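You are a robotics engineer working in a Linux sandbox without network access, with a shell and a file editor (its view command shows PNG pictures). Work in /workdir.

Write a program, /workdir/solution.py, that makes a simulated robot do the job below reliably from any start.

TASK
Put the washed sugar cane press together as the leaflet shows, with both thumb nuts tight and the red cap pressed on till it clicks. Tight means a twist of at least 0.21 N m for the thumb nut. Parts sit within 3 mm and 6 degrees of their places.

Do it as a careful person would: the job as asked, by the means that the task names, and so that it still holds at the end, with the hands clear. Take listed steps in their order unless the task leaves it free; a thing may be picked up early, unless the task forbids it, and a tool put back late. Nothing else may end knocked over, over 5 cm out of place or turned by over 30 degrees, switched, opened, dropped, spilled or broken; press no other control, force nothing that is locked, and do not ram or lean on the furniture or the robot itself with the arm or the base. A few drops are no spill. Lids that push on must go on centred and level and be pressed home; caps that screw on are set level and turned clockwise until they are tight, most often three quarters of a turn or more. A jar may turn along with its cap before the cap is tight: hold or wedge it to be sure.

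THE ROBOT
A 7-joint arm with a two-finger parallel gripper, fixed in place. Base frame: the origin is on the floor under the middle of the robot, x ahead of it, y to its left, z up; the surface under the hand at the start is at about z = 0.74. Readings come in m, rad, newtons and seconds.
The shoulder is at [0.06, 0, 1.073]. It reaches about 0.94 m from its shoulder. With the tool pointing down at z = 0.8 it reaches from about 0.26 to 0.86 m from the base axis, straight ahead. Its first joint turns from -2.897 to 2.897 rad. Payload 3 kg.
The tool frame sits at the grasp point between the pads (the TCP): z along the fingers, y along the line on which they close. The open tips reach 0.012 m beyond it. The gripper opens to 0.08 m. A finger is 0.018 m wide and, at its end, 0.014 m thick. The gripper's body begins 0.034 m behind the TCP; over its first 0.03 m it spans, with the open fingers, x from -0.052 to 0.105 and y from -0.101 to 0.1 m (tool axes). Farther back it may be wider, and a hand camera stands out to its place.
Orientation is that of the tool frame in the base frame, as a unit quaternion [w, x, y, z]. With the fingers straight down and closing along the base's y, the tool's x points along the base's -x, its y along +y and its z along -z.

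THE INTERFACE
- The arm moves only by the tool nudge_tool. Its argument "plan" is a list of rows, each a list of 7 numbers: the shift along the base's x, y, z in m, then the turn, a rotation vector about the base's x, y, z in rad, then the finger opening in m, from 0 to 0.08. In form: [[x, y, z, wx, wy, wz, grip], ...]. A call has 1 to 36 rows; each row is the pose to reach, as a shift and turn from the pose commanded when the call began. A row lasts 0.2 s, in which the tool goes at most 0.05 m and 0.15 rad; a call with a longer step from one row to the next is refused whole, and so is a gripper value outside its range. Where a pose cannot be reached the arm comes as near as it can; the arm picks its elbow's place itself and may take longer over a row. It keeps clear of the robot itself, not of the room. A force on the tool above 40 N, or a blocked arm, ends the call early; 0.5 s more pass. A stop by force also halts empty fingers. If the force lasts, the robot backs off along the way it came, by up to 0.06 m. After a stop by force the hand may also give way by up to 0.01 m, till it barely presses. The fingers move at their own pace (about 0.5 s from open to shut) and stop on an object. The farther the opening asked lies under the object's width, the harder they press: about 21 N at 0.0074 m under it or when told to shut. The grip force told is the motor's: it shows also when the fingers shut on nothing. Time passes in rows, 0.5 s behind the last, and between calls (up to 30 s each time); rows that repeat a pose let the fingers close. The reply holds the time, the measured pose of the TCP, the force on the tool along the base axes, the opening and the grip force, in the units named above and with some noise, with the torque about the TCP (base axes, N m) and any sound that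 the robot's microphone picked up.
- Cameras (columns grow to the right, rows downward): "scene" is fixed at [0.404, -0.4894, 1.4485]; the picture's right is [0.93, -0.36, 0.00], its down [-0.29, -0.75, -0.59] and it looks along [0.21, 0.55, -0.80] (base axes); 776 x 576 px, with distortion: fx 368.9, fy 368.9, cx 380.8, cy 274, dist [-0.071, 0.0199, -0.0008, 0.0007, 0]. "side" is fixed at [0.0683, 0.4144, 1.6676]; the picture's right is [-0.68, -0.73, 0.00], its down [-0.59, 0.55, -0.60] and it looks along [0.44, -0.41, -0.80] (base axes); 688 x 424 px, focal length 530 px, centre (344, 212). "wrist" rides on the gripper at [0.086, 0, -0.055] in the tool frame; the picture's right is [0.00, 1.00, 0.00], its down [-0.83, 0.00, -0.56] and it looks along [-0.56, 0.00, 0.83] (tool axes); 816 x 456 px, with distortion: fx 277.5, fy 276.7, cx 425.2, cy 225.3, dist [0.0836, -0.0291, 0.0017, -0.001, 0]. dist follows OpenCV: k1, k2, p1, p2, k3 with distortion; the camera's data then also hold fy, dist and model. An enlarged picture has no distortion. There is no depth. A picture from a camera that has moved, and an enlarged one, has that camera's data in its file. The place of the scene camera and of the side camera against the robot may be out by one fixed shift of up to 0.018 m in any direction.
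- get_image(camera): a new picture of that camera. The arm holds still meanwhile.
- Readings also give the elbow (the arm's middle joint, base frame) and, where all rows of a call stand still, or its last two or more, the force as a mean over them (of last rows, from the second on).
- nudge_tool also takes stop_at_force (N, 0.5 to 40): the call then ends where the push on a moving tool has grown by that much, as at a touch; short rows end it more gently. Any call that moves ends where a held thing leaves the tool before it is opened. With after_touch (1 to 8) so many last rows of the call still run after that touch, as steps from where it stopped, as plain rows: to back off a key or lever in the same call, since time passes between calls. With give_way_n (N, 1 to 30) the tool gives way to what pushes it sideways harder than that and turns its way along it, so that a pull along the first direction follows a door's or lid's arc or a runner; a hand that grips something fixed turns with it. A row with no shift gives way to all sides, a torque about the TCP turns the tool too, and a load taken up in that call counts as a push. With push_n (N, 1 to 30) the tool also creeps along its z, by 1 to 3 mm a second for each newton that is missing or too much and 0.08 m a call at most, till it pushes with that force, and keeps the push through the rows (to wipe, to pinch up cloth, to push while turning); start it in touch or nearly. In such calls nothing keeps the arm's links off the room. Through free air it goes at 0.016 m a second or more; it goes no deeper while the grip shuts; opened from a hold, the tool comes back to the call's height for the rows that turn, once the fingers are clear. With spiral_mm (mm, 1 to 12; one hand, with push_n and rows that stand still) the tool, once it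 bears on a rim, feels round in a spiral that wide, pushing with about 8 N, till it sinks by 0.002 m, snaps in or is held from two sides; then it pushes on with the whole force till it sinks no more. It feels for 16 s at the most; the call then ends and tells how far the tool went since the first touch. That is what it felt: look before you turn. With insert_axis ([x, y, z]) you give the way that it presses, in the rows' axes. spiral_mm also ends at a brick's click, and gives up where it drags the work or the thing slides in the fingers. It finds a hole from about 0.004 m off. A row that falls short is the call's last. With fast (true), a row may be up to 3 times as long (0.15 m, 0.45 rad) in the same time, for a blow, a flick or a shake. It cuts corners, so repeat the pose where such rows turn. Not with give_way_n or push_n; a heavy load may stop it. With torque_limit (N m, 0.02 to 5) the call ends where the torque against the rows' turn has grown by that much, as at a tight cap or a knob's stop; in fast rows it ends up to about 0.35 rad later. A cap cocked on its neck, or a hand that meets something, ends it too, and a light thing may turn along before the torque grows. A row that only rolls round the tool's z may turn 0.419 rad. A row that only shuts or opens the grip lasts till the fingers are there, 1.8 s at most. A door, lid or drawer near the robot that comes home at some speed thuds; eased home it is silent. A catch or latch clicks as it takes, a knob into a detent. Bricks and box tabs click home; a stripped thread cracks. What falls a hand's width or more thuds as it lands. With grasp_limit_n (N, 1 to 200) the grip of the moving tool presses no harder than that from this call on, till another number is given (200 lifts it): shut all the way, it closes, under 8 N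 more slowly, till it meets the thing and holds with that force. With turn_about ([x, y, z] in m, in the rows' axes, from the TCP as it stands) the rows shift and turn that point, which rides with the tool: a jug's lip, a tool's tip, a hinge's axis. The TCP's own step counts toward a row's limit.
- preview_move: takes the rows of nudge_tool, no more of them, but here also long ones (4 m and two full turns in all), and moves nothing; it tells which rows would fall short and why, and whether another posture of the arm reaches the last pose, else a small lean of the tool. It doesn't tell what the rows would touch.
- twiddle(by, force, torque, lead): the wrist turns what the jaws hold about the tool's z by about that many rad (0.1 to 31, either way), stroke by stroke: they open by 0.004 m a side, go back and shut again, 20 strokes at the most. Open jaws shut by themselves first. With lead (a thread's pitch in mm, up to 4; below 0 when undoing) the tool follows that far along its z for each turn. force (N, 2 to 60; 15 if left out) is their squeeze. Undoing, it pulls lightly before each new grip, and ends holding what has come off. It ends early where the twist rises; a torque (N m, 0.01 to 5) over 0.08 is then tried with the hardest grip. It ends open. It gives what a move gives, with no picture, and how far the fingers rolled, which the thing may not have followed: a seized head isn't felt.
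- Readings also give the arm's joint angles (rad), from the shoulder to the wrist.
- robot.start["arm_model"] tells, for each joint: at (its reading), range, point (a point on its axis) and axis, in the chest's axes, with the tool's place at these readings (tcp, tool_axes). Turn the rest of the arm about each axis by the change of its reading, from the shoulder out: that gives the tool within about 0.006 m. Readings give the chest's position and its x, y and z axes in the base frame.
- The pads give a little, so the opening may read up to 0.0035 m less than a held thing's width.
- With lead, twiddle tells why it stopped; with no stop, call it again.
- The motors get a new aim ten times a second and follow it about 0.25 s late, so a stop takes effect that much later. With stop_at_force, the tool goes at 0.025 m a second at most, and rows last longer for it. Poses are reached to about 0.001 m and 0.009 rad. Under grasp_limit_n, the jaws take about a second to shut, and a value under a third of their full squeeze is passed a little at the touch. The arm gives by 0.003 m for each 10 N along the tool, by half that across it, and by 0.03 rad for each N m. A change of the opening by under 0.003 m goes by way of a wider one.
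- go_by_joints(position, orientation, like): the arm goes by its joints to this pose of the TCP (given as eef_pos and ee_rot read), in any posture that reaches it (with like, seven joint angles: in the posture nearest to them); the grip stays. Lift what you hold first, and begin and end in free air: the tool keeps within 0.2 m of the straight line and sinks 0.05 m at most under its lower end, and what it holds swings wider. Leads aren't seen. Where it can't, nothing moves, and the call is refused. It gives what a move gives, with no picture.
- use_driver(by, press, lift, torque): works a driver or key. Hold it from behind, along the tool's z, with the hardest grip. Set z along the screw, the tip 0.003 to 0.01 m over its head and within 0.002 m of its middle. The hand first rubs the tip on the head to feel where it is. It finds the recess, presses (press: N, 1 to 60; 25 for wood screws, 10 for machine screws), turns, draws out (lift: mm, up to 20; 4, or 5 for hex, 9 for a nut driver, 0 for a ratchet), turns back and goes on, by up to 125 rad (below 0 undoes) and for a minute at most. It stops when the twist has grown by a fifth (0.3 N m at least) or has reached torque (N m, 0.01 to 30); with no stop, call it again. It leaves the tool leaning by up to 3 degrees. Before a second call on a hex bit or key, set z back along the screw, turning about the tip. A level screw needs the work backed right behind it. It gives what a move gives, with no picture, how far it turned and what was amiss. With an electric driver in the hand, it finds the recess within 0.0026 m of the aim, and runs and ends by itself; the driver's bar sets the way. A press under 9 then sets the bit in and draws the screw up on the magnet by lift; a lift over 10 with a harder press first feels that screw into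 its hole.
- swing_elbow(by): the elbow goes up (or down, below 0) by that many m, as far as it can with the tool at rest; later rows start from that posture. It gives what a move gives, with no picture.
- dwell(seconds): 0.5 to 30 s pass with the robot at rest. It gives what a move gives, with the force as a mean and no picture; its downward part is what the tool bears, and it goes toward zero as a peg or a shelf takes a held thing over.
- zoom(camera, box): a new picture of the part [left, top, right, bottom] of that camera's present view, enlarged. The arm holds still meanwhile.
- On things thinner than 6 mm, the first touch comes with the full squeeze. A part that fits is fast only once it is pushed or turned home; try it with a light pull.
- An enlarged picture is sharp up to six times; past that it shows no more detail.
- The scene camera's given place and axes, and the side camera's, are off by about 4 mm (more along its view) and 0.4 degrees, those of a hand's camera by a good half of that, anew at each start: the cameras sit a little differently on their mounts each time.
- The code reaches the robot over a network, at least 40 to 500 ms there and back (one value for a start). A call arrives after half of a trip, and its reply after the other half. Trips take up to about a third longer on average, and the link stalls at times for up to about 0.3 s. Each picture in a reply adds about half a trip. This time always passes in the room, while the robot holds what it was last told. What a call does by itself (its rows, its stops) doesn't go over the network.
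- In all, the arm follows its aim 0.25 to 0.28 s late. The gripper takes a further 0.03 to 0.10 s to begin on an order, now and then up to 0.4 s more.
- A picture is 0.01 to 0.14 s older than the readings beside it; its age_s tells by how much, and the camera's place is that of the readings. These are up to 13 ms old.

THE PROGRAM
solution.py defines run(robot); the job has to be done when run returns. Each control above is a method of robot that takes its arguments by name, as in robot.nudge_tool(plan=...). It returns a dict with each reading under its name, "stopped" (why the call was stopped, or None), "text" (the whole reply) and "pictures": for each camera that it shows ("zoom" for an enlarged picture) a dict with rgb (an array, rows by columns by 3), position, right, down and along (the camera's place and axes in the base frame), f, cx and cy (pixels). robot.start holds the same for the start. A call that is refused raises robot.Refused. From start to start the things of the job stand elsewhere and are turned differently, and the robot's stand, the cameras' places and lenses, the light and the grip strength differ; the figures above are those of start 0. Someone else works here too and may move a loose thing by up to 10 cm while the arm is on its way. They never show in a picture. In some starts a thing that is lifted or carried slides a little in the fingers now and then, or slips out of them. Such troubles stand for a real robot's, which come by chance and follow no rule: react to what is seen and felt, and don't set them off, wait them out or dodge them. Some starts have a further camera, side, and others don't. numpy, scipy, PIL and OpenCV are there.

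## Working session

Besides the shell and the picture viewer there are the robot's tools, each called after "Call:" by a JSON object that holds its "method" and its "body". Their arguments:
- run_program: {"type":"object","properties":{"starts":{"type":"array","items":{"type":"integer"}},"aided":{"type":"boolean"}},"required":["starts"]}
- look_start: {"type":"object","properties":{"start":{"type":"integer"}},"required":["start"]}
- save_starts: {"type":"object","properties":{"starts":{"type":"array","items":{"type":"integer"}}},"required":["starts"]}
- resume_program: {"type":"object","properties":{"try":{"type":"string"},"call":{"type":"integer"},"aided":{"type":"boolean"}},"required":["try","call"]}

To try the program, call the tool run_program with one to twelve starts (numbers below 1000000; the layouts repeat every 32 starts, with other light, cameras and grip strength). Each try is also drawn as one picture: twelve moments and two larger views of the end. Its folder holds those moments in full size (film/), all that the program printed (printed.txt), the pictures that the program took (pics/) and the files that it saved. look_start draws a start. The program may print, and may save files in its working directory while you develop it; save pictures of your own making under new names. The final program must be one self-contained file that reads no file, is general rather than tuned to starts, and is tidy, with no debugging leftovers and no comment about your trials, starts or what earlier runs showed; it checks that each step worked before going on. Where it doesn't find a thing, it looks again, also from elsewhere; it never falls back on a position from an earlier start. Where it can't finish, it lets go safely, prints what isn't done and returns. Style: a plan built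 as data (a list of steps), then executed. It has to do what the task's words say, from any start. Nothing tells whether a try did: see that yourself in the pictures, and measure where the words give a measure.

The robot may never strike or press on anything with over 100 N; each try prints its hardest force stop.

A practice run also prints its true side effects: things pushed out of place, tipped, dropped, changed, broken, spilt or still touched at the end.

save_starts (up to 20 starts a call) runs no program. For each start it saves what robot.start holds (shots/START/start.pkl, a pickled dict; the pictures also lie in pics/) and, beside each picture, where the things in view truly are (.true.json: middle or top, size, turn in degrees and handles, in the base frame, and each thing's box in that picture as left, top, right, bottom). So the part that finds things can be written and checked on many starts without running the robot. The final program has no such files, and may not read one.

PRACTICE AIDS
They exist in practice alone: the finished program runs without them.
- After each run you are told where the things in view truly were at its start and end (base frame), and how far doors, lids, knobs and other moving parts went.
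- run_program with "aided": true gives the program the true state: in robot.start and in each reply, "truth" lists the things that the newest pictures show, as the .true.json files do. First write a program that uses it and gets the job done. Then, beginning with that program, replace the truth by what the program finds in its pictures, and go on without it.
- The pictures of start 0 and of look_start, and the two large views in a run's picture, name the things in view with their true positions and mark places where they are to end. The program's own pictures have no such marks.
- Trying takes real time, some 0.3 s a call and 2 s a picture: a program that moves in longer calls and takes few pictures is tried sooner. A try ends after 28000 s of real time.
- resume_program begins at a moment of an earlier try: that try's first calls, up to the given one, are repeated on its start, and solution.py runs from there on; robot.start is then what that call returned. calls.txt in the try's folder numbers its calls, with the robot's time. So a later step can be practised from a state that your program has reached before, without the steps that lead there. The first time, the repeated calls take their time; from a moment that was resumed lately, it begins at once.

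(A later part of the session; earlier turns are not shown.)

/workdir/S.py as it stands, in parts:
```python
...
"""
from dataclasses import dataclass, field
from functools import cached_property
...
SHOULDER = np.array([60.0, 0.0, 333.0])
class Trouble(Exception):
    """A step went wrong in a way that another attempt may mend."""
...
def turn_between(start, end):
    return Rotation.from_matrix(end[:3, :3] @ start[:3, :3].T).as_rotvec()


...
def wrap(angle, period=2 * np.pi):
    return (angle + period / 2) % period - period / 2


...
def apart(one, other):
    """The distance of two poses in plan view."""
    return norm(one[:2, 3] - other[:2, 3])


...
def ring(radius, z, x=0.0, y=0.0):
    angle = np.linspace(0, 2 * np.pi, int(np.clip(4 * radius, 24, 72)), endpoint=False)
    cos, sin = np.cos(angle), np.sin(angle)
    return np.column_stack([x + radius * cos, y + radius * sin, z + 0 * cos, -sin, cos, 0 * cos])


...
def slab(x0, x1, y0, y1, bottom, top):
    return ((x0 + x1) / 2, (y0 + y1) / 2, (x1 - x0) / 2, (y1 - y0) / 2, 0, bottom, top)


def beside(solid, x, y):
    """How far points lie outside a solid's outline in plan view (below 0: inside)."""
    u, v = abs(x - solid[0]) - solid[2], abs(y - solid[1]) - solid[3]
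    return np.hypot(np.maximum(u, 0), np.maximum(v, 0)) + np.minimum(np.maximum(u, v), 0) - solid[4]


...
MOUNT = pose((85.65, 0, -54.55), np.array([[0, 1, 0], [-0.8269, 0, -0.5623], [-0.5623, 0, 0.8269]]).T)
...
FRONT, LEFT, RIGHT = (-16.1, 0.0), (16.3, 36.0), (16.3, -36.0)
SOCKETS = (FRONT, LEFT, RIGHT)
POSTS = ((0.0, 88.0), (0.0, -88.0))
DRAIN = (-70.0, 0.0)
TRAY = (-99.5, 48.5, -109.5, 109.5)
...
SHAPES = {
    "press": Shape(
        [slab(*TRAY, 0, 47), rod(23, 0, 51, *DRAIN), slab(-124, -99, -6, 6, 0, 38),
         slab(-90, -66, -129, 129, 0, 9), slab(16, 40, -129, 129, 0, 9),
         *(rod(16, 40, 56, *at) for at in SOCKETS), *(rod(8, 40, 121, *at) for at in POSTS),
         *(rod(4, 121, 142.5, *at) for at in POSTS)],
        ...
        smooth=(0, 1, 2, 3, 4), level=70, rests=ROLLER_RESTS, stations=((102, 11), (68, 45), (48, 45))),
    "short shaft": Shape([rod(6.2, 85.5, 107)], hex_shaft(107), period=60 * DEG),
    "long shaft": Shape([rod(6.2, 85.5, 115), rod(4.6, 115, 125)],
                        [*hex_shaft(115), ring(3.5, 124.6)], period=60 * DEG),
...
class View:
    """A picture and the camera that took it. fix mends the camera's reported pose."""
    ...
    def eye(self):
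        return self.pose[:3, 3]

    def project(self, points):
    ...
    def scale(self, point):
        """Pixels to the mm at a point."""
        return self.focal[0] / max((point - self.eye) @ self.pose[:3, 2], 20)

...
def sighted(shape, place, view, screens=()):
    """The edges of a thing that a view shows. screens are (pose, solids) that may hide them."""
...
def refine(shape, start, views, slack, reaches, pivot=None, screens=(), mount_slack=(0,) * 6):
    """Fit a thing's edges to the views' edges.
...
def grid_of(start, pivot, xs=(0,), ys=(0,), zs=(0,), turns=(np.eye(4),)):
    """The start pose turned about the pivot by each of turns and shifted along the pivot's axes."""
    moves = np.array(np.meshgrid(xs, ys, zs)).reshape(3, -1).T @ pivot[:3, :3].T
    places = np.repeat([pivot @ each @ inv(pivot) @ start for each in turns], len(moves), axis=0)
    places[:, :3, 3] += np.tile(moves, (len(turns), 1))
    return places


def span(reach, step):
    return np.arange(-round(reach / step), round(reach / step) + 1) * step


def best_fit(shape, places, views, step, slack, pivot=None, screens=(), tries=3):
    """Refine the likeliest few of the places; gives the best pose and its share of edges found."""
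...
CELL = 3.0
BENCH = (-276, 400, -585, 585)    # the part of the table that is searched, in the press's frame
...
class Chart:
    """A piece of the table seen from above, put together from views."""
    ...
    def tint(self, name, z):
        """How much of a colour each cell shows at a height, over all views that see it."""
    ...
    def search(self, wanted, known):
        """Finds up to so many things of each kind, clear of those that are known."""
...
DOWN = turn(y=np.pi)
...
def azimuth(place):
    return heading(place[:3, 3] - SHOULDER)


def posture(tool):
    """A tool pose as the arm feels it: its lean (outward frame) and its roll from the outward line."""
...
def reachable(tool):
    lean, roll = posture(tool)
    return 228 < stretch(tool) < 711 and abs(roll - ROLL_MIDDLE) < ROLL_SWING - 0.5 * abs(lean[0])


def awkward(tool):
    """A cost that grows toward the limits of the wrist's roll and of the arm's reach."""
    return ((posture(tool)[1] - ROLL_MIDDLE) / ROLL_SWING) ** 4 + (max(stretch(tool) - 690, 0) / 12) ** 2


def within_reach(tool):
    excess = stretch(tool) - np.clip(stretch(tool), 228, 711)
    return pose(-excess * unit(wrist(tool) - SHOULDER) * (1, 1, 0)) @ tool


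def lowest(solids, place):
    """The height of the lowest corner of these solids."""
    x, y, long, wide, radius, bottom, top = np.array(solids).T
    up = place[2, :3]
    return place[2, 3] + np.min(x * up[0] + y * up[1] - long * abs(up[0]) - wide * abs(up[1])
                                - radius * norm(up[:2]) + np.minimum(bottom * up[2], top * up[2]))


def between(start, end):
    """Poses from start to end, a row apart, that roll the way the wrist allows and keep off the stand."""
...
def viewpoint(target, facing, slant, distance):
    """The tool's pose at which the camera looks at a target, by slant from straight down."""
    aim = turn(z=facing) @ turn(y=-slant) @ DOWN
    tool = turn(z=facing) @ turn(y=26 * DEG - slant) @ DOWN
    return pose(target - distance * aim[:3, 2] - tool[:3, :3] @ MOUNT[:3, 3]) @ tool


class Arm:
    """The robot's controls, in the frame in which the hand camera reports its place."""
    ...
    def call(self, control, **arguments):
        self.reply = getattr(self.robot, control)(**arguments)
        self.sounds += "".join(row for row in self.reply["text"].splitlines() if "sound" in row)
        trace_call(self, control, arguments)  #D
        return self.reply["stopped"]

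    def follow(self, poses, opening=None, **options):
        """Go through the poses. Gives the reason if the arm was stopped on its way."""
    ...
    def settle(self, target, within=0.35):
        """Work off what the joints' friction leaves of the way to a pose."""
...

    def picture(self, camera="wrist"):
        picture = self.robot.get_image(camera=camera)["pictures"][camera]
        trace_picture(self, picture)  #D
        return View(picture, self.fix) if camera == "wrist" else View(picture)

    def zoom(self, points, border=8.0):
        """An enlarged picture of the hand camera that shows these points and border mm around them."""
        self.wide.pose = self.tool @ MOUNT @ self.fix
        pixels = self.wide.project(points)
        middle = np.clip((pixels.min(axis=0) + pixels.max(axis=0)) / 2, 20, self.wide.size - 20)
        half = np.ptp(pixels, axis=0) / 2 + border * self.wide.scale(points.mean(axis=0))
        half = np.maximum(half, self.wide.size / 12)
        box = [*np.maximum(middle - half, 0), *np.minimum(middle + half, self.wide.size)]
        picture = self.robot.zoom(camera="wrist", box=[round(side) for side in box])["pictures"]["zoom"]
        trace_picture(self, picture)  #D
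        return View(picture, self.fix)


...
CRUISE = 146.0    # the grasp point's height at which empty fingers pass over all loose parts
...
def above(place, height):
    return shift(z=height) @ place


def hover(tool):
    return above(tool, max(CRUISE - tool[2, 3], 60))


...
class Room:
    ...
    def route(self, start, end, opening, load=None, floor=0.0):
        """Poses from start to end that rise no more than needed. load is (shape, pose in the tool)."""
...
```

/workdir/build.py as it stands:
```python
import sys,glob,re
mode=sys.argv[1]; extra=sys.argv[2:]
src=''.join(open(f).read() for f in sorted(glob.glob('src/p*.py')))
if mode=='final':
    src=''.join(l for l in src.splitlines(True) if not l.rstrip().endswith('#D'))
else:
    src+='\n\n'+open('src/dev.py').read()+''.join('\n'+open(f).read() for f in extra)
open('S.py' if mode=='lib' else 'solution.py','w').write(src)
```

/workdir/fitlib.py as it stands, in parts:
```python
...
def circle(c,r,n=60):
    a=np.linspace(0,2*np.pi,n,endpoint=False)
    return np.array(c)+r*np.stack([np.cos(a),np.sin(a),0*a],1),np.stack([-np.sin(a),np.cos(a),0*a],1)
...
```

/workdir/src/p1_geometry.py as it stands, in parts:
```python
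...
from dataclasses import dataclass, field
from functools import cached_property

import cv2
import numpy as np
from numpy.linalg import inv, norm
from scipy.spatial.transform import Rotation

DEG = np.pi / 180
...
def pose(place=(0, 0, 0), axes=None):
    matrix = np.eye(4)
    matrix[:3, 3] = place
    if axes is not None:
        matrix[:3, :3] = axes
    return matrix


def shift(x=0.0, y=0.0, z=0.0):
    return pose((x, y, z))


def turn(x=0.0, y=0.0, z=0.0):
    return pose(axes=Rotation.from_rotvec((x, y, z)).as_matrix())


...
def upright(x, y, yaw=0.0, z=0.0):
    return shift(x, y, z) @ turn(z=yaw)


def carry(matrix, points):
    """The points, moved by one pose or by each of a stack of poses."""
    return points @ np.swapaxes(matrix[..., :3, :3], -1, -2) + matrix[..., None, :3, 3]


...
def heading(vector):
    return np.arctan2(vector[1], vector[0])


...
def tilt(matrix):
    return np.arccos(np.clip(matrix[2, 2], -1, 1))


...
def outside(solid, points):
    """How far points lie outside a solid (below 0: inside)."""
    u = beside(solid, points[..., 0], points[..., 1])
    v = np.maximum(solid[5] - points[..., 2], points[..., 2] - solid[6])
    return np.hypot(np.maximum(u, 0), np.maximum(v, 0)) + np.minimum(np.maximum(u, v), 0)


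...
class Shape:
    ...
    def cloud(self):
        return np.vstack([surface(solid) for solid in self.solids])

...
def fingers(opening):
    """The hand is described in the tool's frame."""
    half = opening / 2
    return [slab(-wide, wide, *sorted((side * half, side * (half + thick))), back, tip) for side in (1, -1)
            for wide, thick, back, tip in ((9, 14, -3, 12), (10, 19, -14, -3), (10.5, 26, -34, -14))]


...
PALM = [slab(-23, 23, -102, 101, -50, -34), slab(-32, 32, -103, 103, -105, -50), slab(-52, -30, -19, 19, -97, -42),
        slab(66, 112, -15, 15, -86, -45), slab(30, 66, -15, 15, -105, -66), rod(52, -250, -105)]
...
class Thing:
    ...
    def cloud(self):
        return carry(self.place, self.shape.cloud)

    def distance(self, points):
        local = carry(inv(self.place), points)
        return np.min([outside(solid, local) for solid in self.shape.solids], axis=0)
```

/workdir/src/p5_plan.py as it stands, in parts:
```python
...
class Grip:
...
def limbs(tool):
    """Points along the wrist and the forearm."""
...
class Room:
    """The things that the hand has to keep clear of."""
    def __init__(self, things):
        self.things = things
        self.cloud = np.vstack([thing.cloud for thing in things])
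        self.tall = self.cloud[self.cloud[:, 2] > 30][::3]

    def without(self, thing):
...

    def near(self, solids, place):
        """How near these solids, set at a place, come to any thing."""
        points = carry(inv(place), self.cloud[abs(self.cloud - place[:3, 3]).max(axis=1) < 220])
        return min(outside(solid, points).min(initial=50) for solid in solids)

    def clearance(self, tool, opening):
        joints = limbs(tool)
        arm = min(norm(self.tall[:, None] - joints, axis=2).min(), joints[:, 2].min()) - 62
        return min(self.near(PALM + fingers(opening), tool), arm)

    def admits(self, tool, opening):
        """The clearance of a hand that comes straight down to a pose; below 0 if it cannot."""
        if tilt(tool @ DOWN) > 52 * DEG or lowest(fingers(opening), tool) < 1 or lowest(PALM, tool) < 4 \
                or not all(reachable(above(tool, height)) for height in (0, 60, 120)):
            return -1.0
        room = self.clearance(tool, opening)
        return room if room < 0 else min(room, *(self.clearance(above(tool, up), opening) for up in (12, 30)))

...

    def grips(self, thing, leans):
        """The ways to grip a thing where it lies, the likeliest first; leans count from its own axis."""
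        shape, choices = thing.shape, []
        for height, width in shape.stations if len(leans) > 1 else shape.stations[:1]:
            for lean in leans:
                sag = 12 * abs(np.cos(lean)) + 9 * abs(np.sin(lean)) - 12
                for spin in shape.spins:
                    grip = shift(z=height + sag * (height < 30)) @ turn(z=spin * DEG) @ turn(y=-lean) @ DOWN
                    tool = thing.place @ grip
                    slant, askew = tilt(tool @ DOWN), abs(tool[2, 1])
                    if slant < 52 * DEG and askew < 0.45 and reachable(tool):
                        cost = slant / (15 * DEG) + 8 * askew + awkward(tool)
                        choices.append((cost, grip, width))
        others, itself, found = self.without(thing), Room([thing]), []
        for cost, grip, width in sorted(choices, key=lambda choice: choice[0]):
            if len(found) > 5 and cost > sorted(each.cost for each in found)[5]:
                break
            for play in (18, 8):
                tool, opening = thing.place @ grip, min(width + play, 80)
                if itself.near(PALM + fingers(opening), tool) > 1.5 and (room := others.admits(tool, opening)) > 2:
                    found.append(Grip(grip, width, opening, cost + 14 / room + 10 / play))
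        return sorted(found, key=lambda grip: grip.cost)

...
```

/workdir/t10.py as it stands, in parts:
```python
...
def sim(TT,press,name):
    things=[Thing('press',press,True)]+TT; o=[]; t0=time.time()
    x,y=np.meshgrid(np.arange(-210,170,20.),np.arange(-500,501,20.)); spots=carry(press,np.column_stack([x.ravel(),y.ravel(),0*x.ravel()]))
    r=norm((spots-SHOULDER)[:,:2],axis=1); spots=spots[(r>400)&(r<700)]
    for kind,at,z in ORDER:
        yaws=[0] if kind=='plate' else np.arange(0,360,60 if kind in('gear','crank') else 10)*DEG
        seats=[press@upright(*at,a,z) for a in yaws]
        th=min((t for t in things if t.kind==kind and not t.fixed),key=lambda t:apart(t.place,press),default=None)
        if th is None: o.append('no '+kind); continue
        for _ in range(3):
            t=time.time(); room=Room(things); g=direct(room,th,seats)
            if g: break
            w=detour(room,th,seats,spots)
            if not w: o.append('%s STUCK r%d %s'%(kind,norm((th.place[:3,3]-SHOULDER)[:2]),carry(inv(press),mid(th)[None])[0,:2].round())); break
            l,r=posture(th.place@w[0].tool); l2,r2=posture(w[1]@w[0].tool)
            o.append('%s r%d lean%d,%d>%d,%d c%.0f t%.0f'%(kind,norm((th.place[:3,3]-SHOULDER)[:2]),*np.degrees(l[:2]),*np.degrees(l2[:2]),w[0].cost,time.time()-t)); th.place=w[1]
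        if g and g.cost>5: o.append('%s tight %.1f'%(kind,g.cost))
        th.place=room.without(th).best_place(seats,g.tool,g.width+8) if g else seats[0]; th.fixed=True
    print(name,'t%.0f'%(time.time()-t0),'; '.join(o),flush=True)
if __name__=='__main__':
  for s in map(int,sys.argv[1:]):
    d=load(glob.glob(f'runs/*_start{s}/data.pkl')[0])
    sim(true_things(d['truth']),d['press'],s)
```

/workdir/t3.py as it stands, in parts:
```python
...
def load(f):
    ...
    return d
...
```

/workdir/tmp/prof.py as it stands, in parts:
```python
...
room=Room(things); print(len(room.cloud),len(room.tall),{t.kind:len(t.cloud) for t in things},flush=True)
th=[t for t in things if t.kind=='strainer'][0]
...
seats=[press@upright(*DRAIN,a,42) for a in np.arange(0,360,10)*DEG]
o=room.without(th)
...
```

```bash
cd /workdir && python3 - <<'E'
import re
s=open('src/p1_geometry.py').read()
s=s.replace("return pose(axes=Rotation.from_rotvec((x, y, z)).as_matrix())","return pose(axes=cv2.Rodrigues(np.array([x, y, z], float))[0])")
open('src/p1_geometry.py','w').write(s)
s=open('src/p5_plan.py').read()
a=s.index("    def grips(self"); 
s=s[:a]+'''    def grips(self, thing, leans, serves=None, enough=6):
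        """The ways to grip a thing where it lies, the best first; leans count from its own axis."""
        shape, choices = thing.shape, []
        for height, width in shape.stations if len(leans) > 1 else shape.stations[:1]:
            for lean in leans:
                sag = 12 * abs(np.cos(lean)) + 9 * abs(np.sin(lean)) - 12
                for spin in shape.spins:
                    grip = shift(z=height + sag * (height < 30)) @ turn(z=spin * DEG) @ turn(y=-lean) @ DOWN
                    tool = thing.place @ grip
                    slant, askew = tilt(tool @ DOWN), abs(tool[2, 1])
                    if slant < 52 * DEG and askew < 0.45 and reachable(tool) and (not serves or serves(grip)):
                        choices.append((slant / (15 * DEG) + 8 * askew + awkward(tool), grip, width))
        others, itself, found = self.without(thing).around(thing.place), Room([thing]), []
        for cost, grip, width in sorted(choices, key=lambda choice: choice[0]):
            if sum(each.cost < cost + 1.5 for each in found) >= enough:
                break
            for play in (18, 8):
                tool, opening = thing.place @ grip, min(width + play, 80)
                if itself.near(PALM + fingers(opening), tool) > 1.5 and (room := others.admits(tool, opening)) > 2:
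                    found.append(Grip(grip, width, opening, cost + 14 / room + 10 / play))
        return sorted(found, key=lambda grip: grip.cost)

    def best_place(self, places, grip, opening):
        """Of the places for a part, the one that a hand with this grip serves best."""
        def cost(place):
            return awkward(place @ grip) + 20 / max(self.admits(place @ grip, opening) + 1, 0.1)
        return min(places, key=cost)

    def parking(self, thing, grip, rest, spots, suits):
        """A free place on the table where a thing can be left by this grip and that suits the next one."""
        others = self.without(thing)
        size = norm(carry(rest, thing.shape.cloud)[:, :2], axis=1).max()
        free = np.min([other.distance(spots + (0, 0, z)) for other in others.things for z in (5, 50)], axis=0) - size
        costs = norm(spots - thing.place[:3, 3], axis=1) + 6 * np.maximum(45 - free, 0)
        for index in [index for index in np.argsort(costs) if free[index] > -0.4 * size][:150:5]:
            places = [upright(*spots[index][:2], yaw) @ rest for yaw in np.arange(0, 360, 20) * DEG]
            places.sort(key=lambda place: awkward(place @ grip.tool))
            places = (place for place in places if others.near(thing.shape.solids, place) > 14
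                      and others.admits(place @ grip.tool, grip.opening) > 8)
            for place in islice(places, 0, 6, 2):
                moved = Thing(thing.kind, place)
                if suits(Room([*others.things, moved]), moved):
                    return place
        return None


STRAIGHT = (0.0,)
SLANTED = np.arange(-50, 51, 5) * DEG
ANY_LEAN = np.arange(-180, 180, 10) * DEG


def direct(room, thing, seats, enough=3):
    """The grips from straight above that also serve one of the seats."""
    def serves(grip):
        return any(reachable(seat @ grip) for seat in seats)
    return room.grips(thing, STRAIGHT, serves, enough) if tilt(thing.place) < 10 * DEG else []


def detour(room, thing, seats, spots):
    """A grip, and a place to leave the thing at that brings it nearer to a direct grip, or None."""
    for grip in room.grips(thing, SLANTED)[:4]:
        place = room.parking(thing, grip, np.eye(4), spots, lambda *moved: direct(*moved, seats, 1))
        if place is not None:
            return grip, place
    for grip in room.grips(thing, ANY_LEAN)[:4] if tilt(thing.place) > 60 * DEG else ():
        rest = thing.shape.rests[1] @ turn(z=-heading(-thing.place[2, :2]))
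        place = room.parking(thing, grip, rest, spots, lambda room, moved: room.grips(moved, SLANTED, enough=1))
        if place is not None:
            return grip, place
    return None
'''
s=s.replace('''    def near(self, solids, place):
        """How near these solids, set at a place, come to any thing."""
        points = carry(inv(place), self.cloud[abs(self.cloud - place[:3, 3]).max(axis=1) < 220])
        return min(outside(solid, points).min(initial=50) for solid in solids)

    def clearance(self, tool, opening):
        joints = limbs(tool)
        arm = min(norm(self.tall[:, None] - joints, axis=2).min(), joints[:, 2].min()) - 62
''','''    def near(self, solids, place):
        """How near these solids, set at a place, come to any thing, up to 30 mm."""
        x, y, z = carry(inv(place), self.cloud[self.cloud[:, 2] > lowest(solids, place) - 30]).T
        nearest = 30.0
        for solid in solids:
            close = (z > solid[5] - nearest) & (z < solid[6] + nearest) \\
                & (abs(x - solid[0]) < solid[2] + solid[4] + nearest) & (abs(y - solid[1]) < solid[3] + solid[4] + nearest)
            nearest = outside(solid, np.column_stack([x[close], y[close], z[close]])).min(initial=nearest)
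            if nearest < 0:
                break
        return nearest

    def clearance(self, tool, opening):
        joints = limbs(tool)
        arm = min(self.tree.query(joints, distance_upper_bound=100)[0].min(), joints[:, 2].min()) - 62
''')
s=s.replace("        self.tall = self.cloud[self.cloud[:, 2] > 30][::3]\n","        self.tree = KDTree(self.cloud[::3])\n")
s=s.replace("self.without(thing).around(thing.place)","self.without(thing)")
open('src/p5_plan.py','w').write(s)
s=open('src/p1_geometry.py').read()
s=s.replace("from functools import cached_property\n","from functools import cached_property\nfrom itertools import islice\n").replace("from scipy.spatial.transform","from scipy.spatial import KDTree\nfrom scipy.spatial.transform")
open('src/p1_geometry.py','w').write(s)
s=open('t10.py').read()
s=s.replace("g=direct(room,th,seats)\n","g=(direct(room,th,seats)+[None])[0]\n")
s=s.replace("th.fixed=True\n","th.fixed=True\n        if g:\n            c=room.without(th).admits(th.place@g.tool,g.width+8)\n            if c<3: o.append('seat %s %.1f'%(kind,c))\n")
open('t10.py','w').write(s)
E
python3 build.py lib && timeout 100 python3 tmp/prof.py | cut -c1-200; export OMP_NUM_THREADS=1 OPENBLAS_NUM_THREADS=1; (timeout 280 python3 t10.py 0 1 2 3 5 7 > tmp/a.txt 2>&1 &  timeout 280 python3 t10.py 9 10 11 12 14 15 > tmp/b.txt 2>&1; wait); cat tmp/a.txt tmp/b.txt
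```

```text
0 t4 seat bushing 2.0; seat bushing 2.9; seat bushing 2.9; short roller r806 lean-7,-21>-9,20 c6 t1; short roller r730 lean0,-39>43,-24 c4 t0; seat plate 1.5; nut r436 lean2,-9>3,-9 c4 t2; seat nut -0.0; seat nut -0.0; seat gear -2.3; seat gear -1.0; seat gear -4.1; seat crank 2.0; seat cap 2.9
1 t4 bushing STUCK r432 [-136.   42.]; seat bushing 2.9; bushing r805 lean10,-10>5,-14 c2 t0; seat bushing 2.9; seat plate 1.5; seat nut -0.0; seat nut -0.0; gear r659 lean0,9>3,-9 c7 t1; seat gear -2.2; seat gear -1.0; seat gear -3.0; seat crank 2.0; seat cap 2.9
2 t5 seat bushing 2.0; seat bushing 2.9; bushing r248 lean-8,17>-14,13 c2 t0; seat bushing 2.9; seat plate 1.5; nut r471 lean17,-8>17,-8 c4 t2; seat nut -0.0; seat nut -0.0; seat gear -1.0; seat gear -1.0; seat gear -3.0; crank r455 lean-17,-17>-18,16 c3 t1; seat crank 2.0; cap r679 lean7,-18>15,-12 c5 t1; seat cap 2.9
3 t3 seat bushing 2.0; bushing r797 lean4,-8>7,-6 c2 t0; seat bushing 2.9; seat bushing 2.9; short roller r807 lean4,-9>7,-6 c2 t0; plate r563 lean-38,10>-27,29 c5 t0; seat plate 1.5; seat nut -0.0; seat nut -0.0; gear r695 lean0,4>-4,-1 c5 t1; seat gear -2.2; seat gear -4.0; seat gear -3.0; seat crank 2.0; seat cap 2.9
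5 t3 seat bushing 2.0; seat bushing 2.9; seat bushing 2.9; plate STUCK r625 [-56. 268.]; nut r542 lean4,-14>8,-12 c4 t2; seat nut -0.0; nut r868 lean2,-39>-39,4 c6 t0; seat nut -0.0; seat gear -1.0; seat gear -1.0; gear r867 lean0,-39>-28,-28 c5 t0; seat gear -4.4; seat crank 2.0; seat cap 2.9
7 t2 seat bushing 2.0; seat bushing 2.9; seat bushing 2.9; short roller r806 lean3,-9>1,-9 c2 t0; seat plate 1.5; seat nut -0.0; seat nut -0.0; seat gear -2.2; seat gear -1.0; seat gear -6.5; seat crank 2.0; seat cap 2.9
9 t3 seat bushing 2.0; bushing r801 lean5,-8>8,-5 c2 t0; seat bushing 2.9; seat bushing 2.9; short roller r885 lean1,-44>31,-31 c4 t0; long roller r814 lean0,-9>6,-7 c2 t0; seat plate 1.5; seat nut -0.0; nut r868 lean0,-39>-11,-38 c5 t0; seat nut -0.0; seat gear -2.3; seat gear -1.0; seat gear -4.8; seat crank 2.0; seat cap 2.9
10 t3 seat bushing 2.0; seat bushing 2.9; seat bushing 2.9; short roller r581 lean-10,9>-9,10 c5 t2; short roller r528 lean39,-2>32,-37 c4 t0; seat plate 1.5; seat nut -0.0; seat nut -0.0; seat gear -1.0; seat gear -4.1; seat gear -3.0; seat crank 2.0; seat cap 2.9
11 t3 seat bushing 2.0; bushing r310 lean-3,3>-3,3 c1 t0; seat bushing 2.9; seat bushing 2.9; short roller r541 lean-20,9>-20,8 c10 t1; short roller r475 lean-26,30>35,-35 c4 t0; plate STUCK r635 [118.  -1.]; nut r296 lean-4,8>-9,1 c2 t0; seat nut -0.0; seat nut -0.0; seat gear -1.0; seat gear -1.0; seat gear -4.8; seat crank 2.0; seat cap 2.9
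12 t5 seat bushing 2.0; seat bushing 2.9; seat bushing 2.9; short roller r796 lean0,-4>2,-4 c1 t0; long roller r758 lean-3,-9>7,-6 c2 t0; long roller r376 lean-28,28>-36,-34 c4 t0; seat plate 1.5; nut r646 lean0,19>14,13 c4 t2; seat nut -0.0; seat nut -0.0; seat gear -1.0; seat gear -1.0; gear r820 lean0,-14>8,-12 c2 t0; seat gear -3.0; crank r451 lean1,-24>18,-17 c6 t0; seat crank 2.0; seat cap 2.9
14 t2 seat bushing 2.0; seat bushing 2.9; seat bushing 2.9; short roller r809 lean2,-9>6,-7 c2 t0; seat plate 1.5; seat nut -0.0; seat nut -0.0; seat gear -2.2; seat gear -1.0; gear r854 lean-11,-32>-33,9 c4 t0; seat gear -3.0; seat crank 2.0; seat cap 2.9
15 t2 seat bushing 2.0; seat bushing 2.9; seat bushing 2.9; short roller r740 lean-1,-9>7,-6 c2 t0; short roller r561 lean-30,26>29,-40 c4 t0; seat plate 1.5; seat nut -0.0; seat nut -0.0; seat gear -2.2; seat gear -4.0; seat gear -3.0; seat crank 2.0; seat cap 2.9Traceback (most recent call last):
  File "/workdir/tmp/prof.py", line 6, in <module>
    room=Room(things); print(len(room.cloud),len(room.tall),{t.kind:len(t.cloud) for t in things},flush=True)
                                                 ^^^^^^^^^
AttributeError: 'Room' object has no attribute 'tall'
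```

```bash
cd /workdir && python3 - <<'E'
import pickle
d=pickle.load(open('runs/010_start2/data.pkl','rb'))
print(d['truth'][0]); print(d['start']['text'][:900]); print(d['start'].keys())
E
cat runs/010_start2/calls.txt | head -8; cat runs/010_start2/printed.txt | head; cat lay.py; cat sheet.py
```

```text
{'name': 'juice strainer', 'centre': [0.596, 0.09, 0.751], 'size': [0.042, 0.04, 0.022], 'yaw': -123.0, 'tilt': 0, 'foot_top_z': [0.74, 0.762]}
t: 0.0
eef_pos: [0.3979, 0.101, 1.1232]
ee_rot: [0.0, 0.0, 1.0, 0.0]
ft_force: [-0.3, 0.4, 0.2]
ft_torque: [0.05, -0.05, -0.02]
grip_width: 0.0802
grasp_force: 0.0
joint angles: [0.258, -0.651, 0.028, 2.545, 0.017, 1.246, 0.274]
elbow: [-0.0613, -0.031, 1.3753]
chest position: [0.0001, -0.0, 1.0729]
chest axes: [[1.0, 0.0, 0.0], [0.0, 1.0, 0.0], [0.0, 0.0, 1.0]]
dict_keys(['stopped', 'text', 't', 'eef_pos', 'ee_rot', 'ft_force', 'ft_torque', 'grip_width', 'grasp_force', 'joint angles', 'elbow', 'chest position', 'chest axes', 'truth', 'pictures', 'arm_model'])
1 2.8 s nudge_tool
2 2.9 s get_image
3 5.6 s nudge_tool
4 5.7 s get_image
5 8.4 s nudge_tool
6 8.5 s get_image
7 11.2 s nudge_tool
8 11.3 s get_image
from t2 import *
import json
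BASES=pickle.load(open('tmp/bases.pkl','rb'))
def layout(s):
    T={}
    for f in glob.glob(f'shots/{s}/pics/*.true.json'):
        for t in json.load(open(f))['things']: T[(t['name'],tuple(t['centre']))]=t
    for f in glob.glob(f'runs/*_start{s}/data.pkl'):
        for t in pickle.load(open(f,'rb'))['truth']: T[(t['name'],tuple(t['centre']))]=t
    b=BASES[s]
    return list(T.values()),upright(1000*b[2],1000*b[3],np.radians(b[4]))
if __name__=='__main__':
  for s in range(16):
    L,P=layout(s); o=[]
    for t in L:
        c=1000*np.array(t['centre']); r=np.hypot(c[0]-60,c[1]); q=carry(inv(P),c[None])[0]
        if t['name'] in('leaflet','paper cup carton'): o.append('%s[%d,%d,%d]'%(t['name'][:4],q[0],q[1],wrap(t['yaw']-np.degrees(heading(P[:3,0]))+90,180)))
        elif t['name']!='roller holder' and (r>770 or r<300 or t['tilt']>5): o.append('%s r%d%s'%(t['name'],r,' LYING(%d)'%wrap(t['yaw']-np.degrees(np.arctan2(c[1],c[0]-60)),360) if t['tilt']>5 else ''))
    print(s,len(L),'; '.join(o))
import sys
from PIL import Image, ImageDraw
def sheet(files,out,cols=2,w=None,labels=None):
    ims=[Image.open(f).convert('RGB') if isinstance(f,str) else Image.fromarray(f) for f in files]
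    if w: ims=[i.resize((w,int(i.height*w/i.width)),Image.LANCZOS) for i in ims]
    W=max(i.width for i in ims);H=max(i.height for i in ims)
    rows=(len(ims)+cols-1)//cols
    S=Image.new('RGB',(W*cols,H*rows))
    for k,i in enumerate(ims):
        S.paste(i,((k%cols)*W,(k//cols)*H))
        l=labels[k] if labels else (files[k][-40:] if isinstance(files[k],str) else str(k))
        ImageDraw.Draw(S).text(((k%cols)*W+3,(k//cols)*H+3),l,fill=(255,0,255))
    S.save(out)
if __name__=='__main__':
    sheet(sys.argv[4:],sys.argv[1],int(sys.argv[2]),int(sys.argv[3]) or None)
```

```bash
cd /workdir && python3 - <<'E'
s=open('src/p4_arm.py').read()
a=s.index("    def picture(self")
s=s[:a]+'''    def picture(self, camera="wrist"):
        picture = self.robot.get_image(camera=camera)["pictures"][camera]
        trace_picture(self, picture)  #D
        return View(picture, self.fix, self.gap) if camera == "wrist" else View(picture)

    def zoom(self, points, border=8.0):
        """An enlarged picture of the hand camera that shows these points and border mm around them."""
        self.wide.pose = self.tool @ MOUNT @ self.fix
        pixels = self.wide.project(points)
        middle = np.clip((pixels.min(axis=0) + pixels.max(axis=0)) / 2, 20, self.wide.size - 20)
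        half = np.ptp(pixels, axis=0) / 2 + border * self.wide.scale(points.mean(axis=0))
        half = np.maximum(half, self.wide.size / 12)
        box = [*np.maximum(middle - half, 0), *np.minimum(middle + half, self.wide.size)]
        picture = self.robot.zoom(camera="wrist", box=[round(side) for side in box])["pictures"]["zoom"]
        trace_picture(self, picture)  #D
        return View(picture, self.fix, self.gap)
'''
s=s.replace("tool = turn(z=facing) @ turn(y=26 * DEG - slant) @ DOWN","tool = turn(z=facing) @ turn(y=26 * DEG - slant) @ DOWN")
open('src/p4_arm.py','w').write(s)
s=open('src/p3_detect.py').read()
s+='''

def spot_press(view):
    """The likeliest pose of the press in a view, by its green rim and sockets, with a mark up to 1."""
    chart = Chart(np.eye(4), (-100, 1000, -750, 950), [view])
    green, best = chart.tint("green", 50), (0.0, None)
    cells = np.dstack(np.meshgrid(span(135, CELL), span(135, CELL), [0]))
    for yaw in np.arange(0, 360, 6) * DEG:
        x, y, _ = np.moveaxis(carry(turn(z=-yaw), cells), -1, 0)
        edge = beside(slab(*TRAY, 0, 0), x, y)
        socket = np.min([np.hypot(x - at[0], y - at[1]) for at in SOCKETS], axis=0)
        zones = (0.6, (edge < 1) & (edge > -6)), (0.4, socket < 17), (-1.0, (edge < -12) & (socket > 25))
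        fit = cv2.filter2D(green, -1, sum(weight * zone / zone.sum() for weight, zone in zones))
        if fit.max() > best[0]:
            best = fit.max(), upright(*chart.cells[np.unravel_index(fit.argmax(), fit.shape)][:2], yaw)
    return best


def calibrate(press, views):
    """From views all round the press: its pose, the camera's true place on its mount, and the support."""
    shape = SHAPES["press"]
    places = grid_of(press, press, span(34, 2), span(34, 2), turns=[turn(z=yaw) for yaw in span(6 * DEG, 3 * DEG)])
    fits = [best_fit(shape, places, [view], 2, (8, 8, 8, 0.01, 0.01, 0.05)) for view in views]
    rows = [support ** 2 * np.hstack([np.eye(3), -view.pose[:3, :3], fit[:3, 3:]])
            for view, (fit, support) in zip(views, fits)]
    rows = np.vstack([*rows, (0, 0, 1, 0, 0, 0, 0)])
    x, y, z, *offset = np.linalg.lstsq(rows[:, :6], rows[:, 6], rcond=None)[0]
    press = upright(x, y, heading(sum(support ** 2 * fit[:3, 0] for fit, support in fits)), z)
    for view in views:
        view.pose = view.pose @ shift(*offset)
    press, support, change = refine(shape, press, views, (5, 5, 1.5, 0.003, 0.003, 0.05),
                                    (2, 1.5, 1, 0.7, 0.5, 0.5, 0.4, 0.35), mount_slack=(4, 4, 4, 0.006, 0.006, 0.006))
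    log('calib', [round(s, 2) for _, s in fits], ps(press), support, (shift(*offset) @ change)[:3, 3], 1000 * turn_between(np.eye(4), change))  #D
    return press, inv(views[0].reported) @ views[0].pose @ change, support
'''
open('src/p3_detect.py','w').write(s)
E
cat > src/p6_job.py <<'E'


# ---------------------------------------------------------------- the job

@dataclass
class Step:
    kind: str
    at: tuple                 # where the part's axis stands in the press
    entry: float              # the height of its foot when it first meets the press
    foot: float               # the height of its foot when it is home
    action: str = "set_in"
    phase: float = 0.0        # its turn against the press, in degrees
    every: float = 10.0       # the turn after which it fits again


PLAN = [
    Step("strainer", DRAIN, 51, 42),
    Step("bushing", FRONT, 56, 44),
    Step("bushing", LEFT, 56, 44),
    Step("bushing", RIGHT, 56, 44),
    Step("short roller", LEFT, 66, 47.5),
    Step("short roller", RIGHT, 66, 47.5),
    Step("long roller", FRONT, 66, 47.5),
    Step("plate", (0, 0), 172.5, 121, every=360),
    Step("nut", POSTS[0], 142.5, 133, "screw_on"),
    Step("nut", POSTS[1], 142.5, 133, "screw_on"),
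    Step("gear", FRONT, 172.5, 133, "key_on", phase=0, every=30),
    Step("gear", LEFT, 154.5, 133, "key_on", phase=21, every=30),
    Step("gear", RIGHT, 154.5, 133, "key_on", phase=9, every=30),
    Step("crank", FRONT, 172.5, 147, "key_on", phase=210, every=360),
    Step("cap", FRONT, 172.5, 161, "press_on"),
]
FURNISHINGS = ("carton", "leaflet", "holder")


class Job:
    def __init__(self, robot):
        self.arm = Arm(robot)
        self.things = []
        self.press = None
        self.held = None          # the thing in the fingers
        self.hold = np.eye(4)     # the tool's pose in that thing's frame

    # ------------------------------------------------------------ moving

    @property
    def room(self):
        return Room([thing for thing in self.things if thing is not self.held])

    def travel(self, tool, opening=None, floor=CRUISE):
        arm = self.arm
        if self.held:
            path = self.room.route(arm.aim, tool, arm.gap, (self.held.shape, inv(self.hold)))
        else:
            path = self.room.route(arm.aim, tool, max(arm.gap, opening or 0), floor=floor)
        if stopped := arm.follow(path, opening):
            raise Trouble(f"the arm did not get there ({stopped})")

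    def feel_down(self, depth, force, step=1.5):
        """Lower the tool until it meets something; tells if it did."""
        rows = [above(self.arm.aim, -down) for down in np.linspace(0, depth, int(depth / step) + 2)[1:]]
        return bool(self.arm.follow(rows, stop_at_force=force))

    # ------------------------------------------------------------ looking

    def find_press(self, pictures):
        arm = self.arm
        mark, place = max((spot_press(View(picture)) for picture in pictures), key=lambda fit: fit[0])
        log('press', mark, ps(place))  #D
        self.press = Thing("press", place, True)
        self.things = [self.press]
        middle, views = carry(place, ring(70, 55, -25)[:, :3]), []
        for roll, slant, distance in ((-80, 22, 320), (-80, 26, 185), (10, 26, 185), (55, 14, 330),
                                      (100, 26, 185), (190, 26, 185)):
            self.travel(within_reach(viewpoint(middle.mean(axis=0), azimuth(place) + roll * DEG, slant * DEG, distance)), 80)
            views.append(arm.zoom(middle, 15))
        self.press.place, arm.fix, support = calibrate(place, views)

    def survey(self):
        """Look the table over for all that has not been found."""
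        frame, views = self.press.place, []
        for x, y in ((-130, -390), (-130, -130), (-130, 130), (-130, 390), (80, 390), (80, 130), (80, -130), (80, -390)):
            target = carry(frame, np.array([[x, y, 0.0]]))[0]
            tools = [viewpoint(target, heading(frame[:3, 0]), slant * DEG, 400) for slant in range(10, 51, 8)]
            self.travel(next(filter(reachable, tools), within_reach(tools[0])), 80, floor=280)
            views.append(self.arm.picture())
        wanted = Counter([*FURNISHINGS, *(step.kind for step in PLAN)]) - Counter(thing.kind for thing in self.things)
        self.things += Chart(frame, BENCH, views).search(wanted, self.things)
        for thing in self.things: log('  found', thing.kind, ps(thing.place))  #D

    def screens(self, thing):
        return [(other.place, other.shape.solids) for other in self.things
                if other is not thing and apart(other.place, thing.place) < 200]

    def inspect(self, thing):
        """Measure a loose thing where it lies; gives the share of its edges that were found."""
        shape, start = thing.shape, thing.place
        view = self.arm.zoom(thing.cloud, 14)
        lying = tilt(start) > 60 * DEG
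        pivot = upright(*thing.cloud.mean(axis=0)[:2], heading(start[:3, 1]))
        swing = 12 if lying or shape.period > 1 else 30 if shape.period else 0
        turns = [turn(z=(yaw + flip) * DEG) for yaw in span(swing, 2.5) for flip in ((0, 180) if swing == 12 else (0,))]
        places = grid_of(start, pivot, span(11, 1.2), span(11, 1.2), turns=turns)
        place, support = best_fit(shape, places, [view], 1.2, (3, 3, 0, 0, 0, 0.1 * bool(swing)),
                                  inv(start) @ pivot, self.screens(thing))
        trace_fit('inspect', view, shape, start, place, support)  #D
        if support > 0.45:
            thing.place = place
        return support

    def measure_hold(self):
        """Find how the held thing sits in the fingers."""
        arm, shape = self.arm, self.held.shape
        view = arm.zoom(carry(arm.tool @ inv(self.hold), shape.cloud), 8)
        tool = view.reported @ inv(MOUNT)
        start = tool @ inv(self.hold)
        places = grid_of(start, tool, span(6, 1), (0,), span(6, 1), [turn(y=lean * DEG) for lean in span(9, 3)])
        place, support = best_fit(shape, places, [view], 1.0, (3, 0.3, 2, 0.005, 0.06, 0.03 * bool(shape.period)),
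                                  self.hold, [(tool, fingers(arm.gap))])
        trace_fit('hold', view, shape, start, place, support, tool)  #D
        if support < 0.4:
            raise Trouble(f"the {self.held.kind} does not sit in the fingers as it should")
        self.hold = inv(place) @ tool

    def measure_shaft(self, step):
        """The turn of the hexagon on a roller's shaft against the press."""
        shape = SHAPES["long shaft" if step.at == FRONT else "short shaft"]
        start = self.press.place @ upright(*step.at, z=47.5)
        top = carry(start, shape.cloud)
        self.travel(within_reach(viewpoint(top.mean(axis=0), azimuth(start), 26 * DEG, 110)), 80)
        view = self.arm.zoom(top, 5)
        places = grid_of(start, start, span(1.5, 0.5), span(1.5, 0.5), span(1, 1),
                         [turn(z=yaw * DEG) for yaw in span(30, 3)])
        place, support = best_fit(shape, places, [view], 0.5, (1, 1, 1, 0, 0, 0.1), screens=self.screens(self.press)[-4:])
        trace_fit('shaft', view, shape, start, place, support)  #D
        return inv(self.press.place) @ place

    # ------------------------------------------------------------ taking and leaving

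    def pick(self, thing, grip):
        arm = self.arm
        tool = thing.place @ grip.tool
        clear = thing.cloud[:, 2].max() - lowest(fingers(grip.opening), tool) + 4
        path = between(arm.aim, above(tool, clear))
        arm.follow(path + path[-1:], grip.opening)
        arm.settle(above(tool, clear), 0.8)
        if self.feel_down(arm.tool[2, 3] - tool[2, 3], 6, step=5) and arm.tool[2, 3] > tool[2, 3] + 2.5:
            raise Trouble(f"the fingers met something on their way down to the {thing.kind}")
        arm.grip(0)
        if abs(arm.gap + 1.5 - grip.width) > 4:
            arm.grip(grip.opening)
            raise Trouble(f"the fingers did not close on the {thing.kind}")
        self.held, self.hold = thing, inv(thing.place) @ arm.tool
        self.hold[:3, 3] -= self.hold[:3, 1] * (self.hold[:3, 1] @ (self.hold - grip.tool)[:3, 3])

    def poise(self, place):
        """Bring the held thing to a place, exactly."""
        self.travel(above(place, 6) @ self.hold)
        self.measure_hold()
        self.arm.follow([above(place, 2) @ self.hold] * 2)
        self.arm.settle(place @ self.hold)

    def let_go(self, play=8):
        arm = self.arm
        self.held.place = arm.tool @ inv(self.hold)
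        arm.follow([arm.aim] * 2, arm.gap + 1.5 + play)
        self.held = None
        arm.follow([above(arm.aim, 5), above(arm.aim, 15), above(arm.aim, 35)])

    def park(self, place):
        thing = self.held
        self.poise(above(place, 5))
        self.feel_down(10, 3, step=1)
        self.let_go(12)
        thing.place = place

    def fetch(self, step, seats):
        """Get a part into the fingers with a grip that serves its seat."""
        thing = min((thing for thing in self.things if thing.kind == step.kind and not thing.fixed),
                    key=lambda thing: apart(thing.place, self.press.place))
        seen = False
        for _ in range(8):
            room = self.room
            grips = direct(room, thing, seats)
            grip, place = (grips[0], None) if grips else detour(room, thing, seats, self.spots)
            log(' grip', thing.kind, ts(thing.place @ grip.tool), grip.opening, grip.cost, place is not None and ps(place))  #D
            self.travel(hover(thing.place @ grip.tool), grip.opening)
            if not seen:
                if self.inspect(thing) < 0.45:
                    raise Trouble(f"the {thing.kind} is not where it was")
                seen = True
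                continue
            self.pick(thing, grip)
            if place is None:
                return thing
            self.park(place)
            seen = False

    @property
    def spots(self):
        x, y = np.meshgrid(np.arange(-210, 170, 20.0), np.arange(-500, 501, 20.0))
        spots = carry(self.press.place, np.column_stack([x.ravel(), y.ravel(), 0 * x.ravel()]))
        return spots[abs(norm((spots - SHOULDER)[:, :2], axis=1) - 550) < 150]

    # ------------------------------------------------------------ fitting parts

    def height(self):
        """How high the held thing's foot is in the press."""
        return (inv(self.press.place) @ self.arm.tool @ inv(self.hold))[2, 3]

    def set_in(self, step, seat):
        self.poise(above(seat, step.entry - step.foot + 3))
        self.feel_down(self.height() - step.foot + 4, 8)
        log(' height', self.height(), step.foot)  #D
        if self.height() > step.foot + 4:
            self.arm.follow([self.arm.aim] * 3, push_n=10, spiral_mm=3)
            log(' height', self.height(), step.foot)  #D
        self.let_go()

    def screw_on(self, step, seat):
        arm = self.arm
        self.poise(above(seat, step.entry - step.foot + 3))
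        self.feel_down(self.height() - step.foot + 4, 5, step=1)
        log(' height', self.height(), step.foot)  #D
        arm.call("twiddle", by=31, force=15, torque=0.3, lead=1.25)
        arm.aim = arm.tool
        log(' height', self.height(), step.foot)  #D
        self.let_go()

    def key_on(self, step, seat):
        arm, period = self.arm, 60 * DEG
        phase = heading(self.shaft[:3, 0]) + (30 * DEG if step.kind == "crank" else 0)
        askew = wrap(phase - heading((inv(self.press.place) @ seat)[:3, 0]), period)
        log(' askew', np.degrees(askew))  #D
        self.poise(above(seat, step.entry - step.foot + 3) @ turn(z=askew))
        engaged = 149.0 if step.kind == "gear" else 153.0
        self.feel_down(self.height() - engaged, 8)
        log(' height', self.height(), engaged)  #D
        place = arm.aim @ inv(self.hold)
        arm.follow([place @ turn(z=-askew * share) @ self.hold for share in (0.2, 0.4, 0.6, 0.8, 1, 1)])
        self.feel_down(self.height() - step.foot + 3, 8)
        log(' height', self.height(), step.foot)  #D
        self.let_go(6)

    def press_on(self, step, seat):
        self.poise(above(seat, step.entry - step.foot + 3))
        self.feel_down(self.height() - step.foot + 3, 8)
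        log(' height', self.height(), step.foot)  #D
        self.feel_down(10, 25)
        log(' height', self.height(), step.foot)  #D
        self.let_go()

    def check(self, thing, seat):
        arm, shape = self.arm, thing.shape
        view = arm.zoom(carry(seat, shape.cloud), 10)
        turns = [turn(z=yaw * DEG) for yaw in span(30 if thing.kind == "gear" else 0, 3)]
        places = grid_of(seat, seat, span(2, 1), span(2, 1), span(10, 1), turns)
        place, support = best_fit(shape, places, [view], 1.0, (0.5, 0.5, 3, 0.02, 0.02, 0.1 * bool(shape.period)),
                                  screens=self.screens(thing))
        trace_fit('check', view, shape, seat, place, support, self.press.place)  #D

    def do(self, step):
        seats = [self.press.place @ upright(*step.at, (step.phase + yaw) * DEG, step.foot)
                 for yaw in np.arange(0, 360, step.every)]
        if step.action == "key_on":
            self.shaft = self.measure_shaft(step)
        thing = self.fetch(step, seats)
        seat = self.room.best_place(seats, self.hold, self.arm.gap + 8)
        getattr(self, step.action)(step, seat)
        thing.place, thing.fixed = seat, True
        self.check(thing, seat)


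def run(robot):
    job = Job(robot)
    if not resume(job):  #D
        job.find_press(robot.start["pictures"].values())
        job.survey()
    for step in PLAN:
        if skip(job, step): continue  #D
        job.do(step)
E
sed -i 's/^from dataclasses import dataclass, field/from collections import Counter\nfrom dataclasses import dataclass, field/' src/p1_geometry.py
cat > src/dev.py <<'E'
import os, pickle, time, traceback, base64
_LOG=None; _T0=time.time(); _STATE={'calls':0,'pics':0,'fits':0,'from':0}; RESUME=None; STOP_AT=99
def log(*a):
    global _LOG
    if _LOG is None: _LOG=open('log.txt','w')
    print(*[np.round(x,2).tolist() if isinstance(x,(np.ndarray,float,np.floating)) else x for x in a],file=_LOG,flush=True)
def ps(m):
    return '(%.1f %.1f %.1f yaw %.1f tilt %.1f)'%(*m[:3,3],np.degrees(heading(m[:3,0])),np.degrees(tilt(m)))
def ts(m):
    l,r=posture(m); return '(%.1f %.1f %.1f roll %.1f lean %.1f,%.1f)'%(*m[:3,3],np.degrees(r),*np.degrees(l[:2]))
def trace_call(arm,control,args):
    _STATE['calls']+=1; r=arm.reply
    known=('t:','eef_pos','ee_rot','ft_','grip_width','grasp_force','joint','elbow','chest','mean force','truth')
    extra=[l for l in r['text'].splitlines() if not l.startswith(known)]
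    a=' '.join(str(len(v)) if k=='plan' else '%s=%s'%(k[:5],np.round(v,3)) for k,v in args.items())
    log('   #%d t%.0f %s'%(_STATE['calls'],r['t'],control[:2]),a,ts(arm.tool),'w%.1f'%arm.gap,'F%.0f,%.0f,%.1f'%tuple(r['ft_force']),'Tz',r['ft_torque'][2],' | '.join(extra) or r['stopped'] or '')
def trace_picture(arm,picture):
    _STATE['calls']+=1; _STATE['pics']+=1
    d=(View(picture).reported@inv(MOUNT)-arm.tool)[:3,3]
    if 0.3<norm(d)<50: log('   skew',d)
def trace_fit(name,view,shape,start,place,support,frame=None):
    _STATE['fits']+=1; n=_STATE['fits']
    frame=np.eye(4) if frame is None else frame; R=frame[:3,:3].T
    log('  fit%d %s %.2f'%(n,name,support),'d',R@(place-start)[:3,3],'rot',np.degrees(R@turn_between(start,place)).round(1),ps(place) if name=='inspect' else '')
    im=cv2.cvtColor(view.rgb,cv2.COLOR_RGB2BGR)
    for p in view.project(carry(place,sighted(shape,place,view)[:,:3])):
        cv2.circle(im,(int(p[0]*16),int(p[1]*16)),16,(0,0,255),-1,cv2.LINE_AA,4)
    cv2.imwrite('fit%03d.jpg'%n,im)
    keep('fit%03d'%n,dict(name=name,rgb=cv2.imencode('.jpg',view.rgb,[1,97])[1],view={k:v for k,v in vars(view).items() if k in('reported','pose','focal','centre','lens','size')},kind=[k for k in SHAPES if SHAPES[k] is shape][0],start=start,place=place,frame=frame,gap=_STATE['job'].arm.gap,things=[(t.kind,t.place,t.fixed) for t in _STATE['job'].things]))
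def keep(name,obj):
    pickle.dump(obj,open(name+'.pkl','wb'))
OFFERS=[]
def trace_offer(offer,free):
    OFFERS.append((offer,free))
def resume(job):
    _STATE['job']=job
    if RESUME is None: return False
    s=pickle.loads(base64.b64decode(RESUME)); job.things=[Thing(*t) for t in s['things']]; job.press=job.things[0]
    a=job.arm; a.fix,a.skew,a.opening=s['fix'],s['skew'],s['opening']; a.aim=a.tool; _STATE['from']=s['index']; _STATE['calls']=s['calls']
    return True
def skip(job,step):
    i=[k for k,s in enumerate(PLAN) if s is step][0]
    if i<_STATE['from'] or i>=STOP_AT: return True
    a=job.arm; keep('state%02d'%i,dict(things=[(t.kind,t.place,t.fixed) for t in job.things],fix=a.fix,skew=a.skew,opening=a.opening,index=i,calls=_STATE['calls']))
    log('STEP',i,step.kind,step.at,'after call',_STATE['calls'],'real %.0f'%(time.time()-_T0))
    return False
E
cat > build.py <<'E'
import sys,glob,re,base64,pickle
mode=sys.argv[1]; extra=sys.argv[2:]
src=''.join(open(f).read() for f in sorted(glob.glob('src/p*.py')))
if mode=='final':
    src=''.join(l for l in src.splitlines(True) if not l.rstrip().endswith('#D'))
else:
    src+='\n\n'+open('src/dev.py').read()
    for f in extra:
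        if f.endswith('.pkl'):
            src+='\nRESUME=%r\n'%base64.b64encode(open(f,'rb').read()).decode(); print('resume after call',pickle.load(open(f,'rb'))['calls'])
        elif '=' in f: src+='\n'+f+'\n'
        else: src+='\n'+open(f).read()
open('S.py' if mode=='lib' else 'solution.py','w').write(src)
E
python3 build.py lib; python3 - <<'E'
from S import *
st=pickle.load(open('shots/7/start.pkl','rb'))
t=time.time()
for p in st['pictures'].values(): m,q=spot_press(View(p)); print(m,ps(q),time.time()-t)
E
python3 build.py dev
```

```text
0.35954988 (350.0 513.0 0.0 yaw 48.0 tilt 0.0) 0.5217344760894775
0.85645044 (341.0 522.0 0.0 yaw 42.0 tilt 0.0) 1.0230515003204346
0.7367943 (353.0 513.0 0.0 yaw 48.0 tilt 0.0) 1.4951519966125488
```

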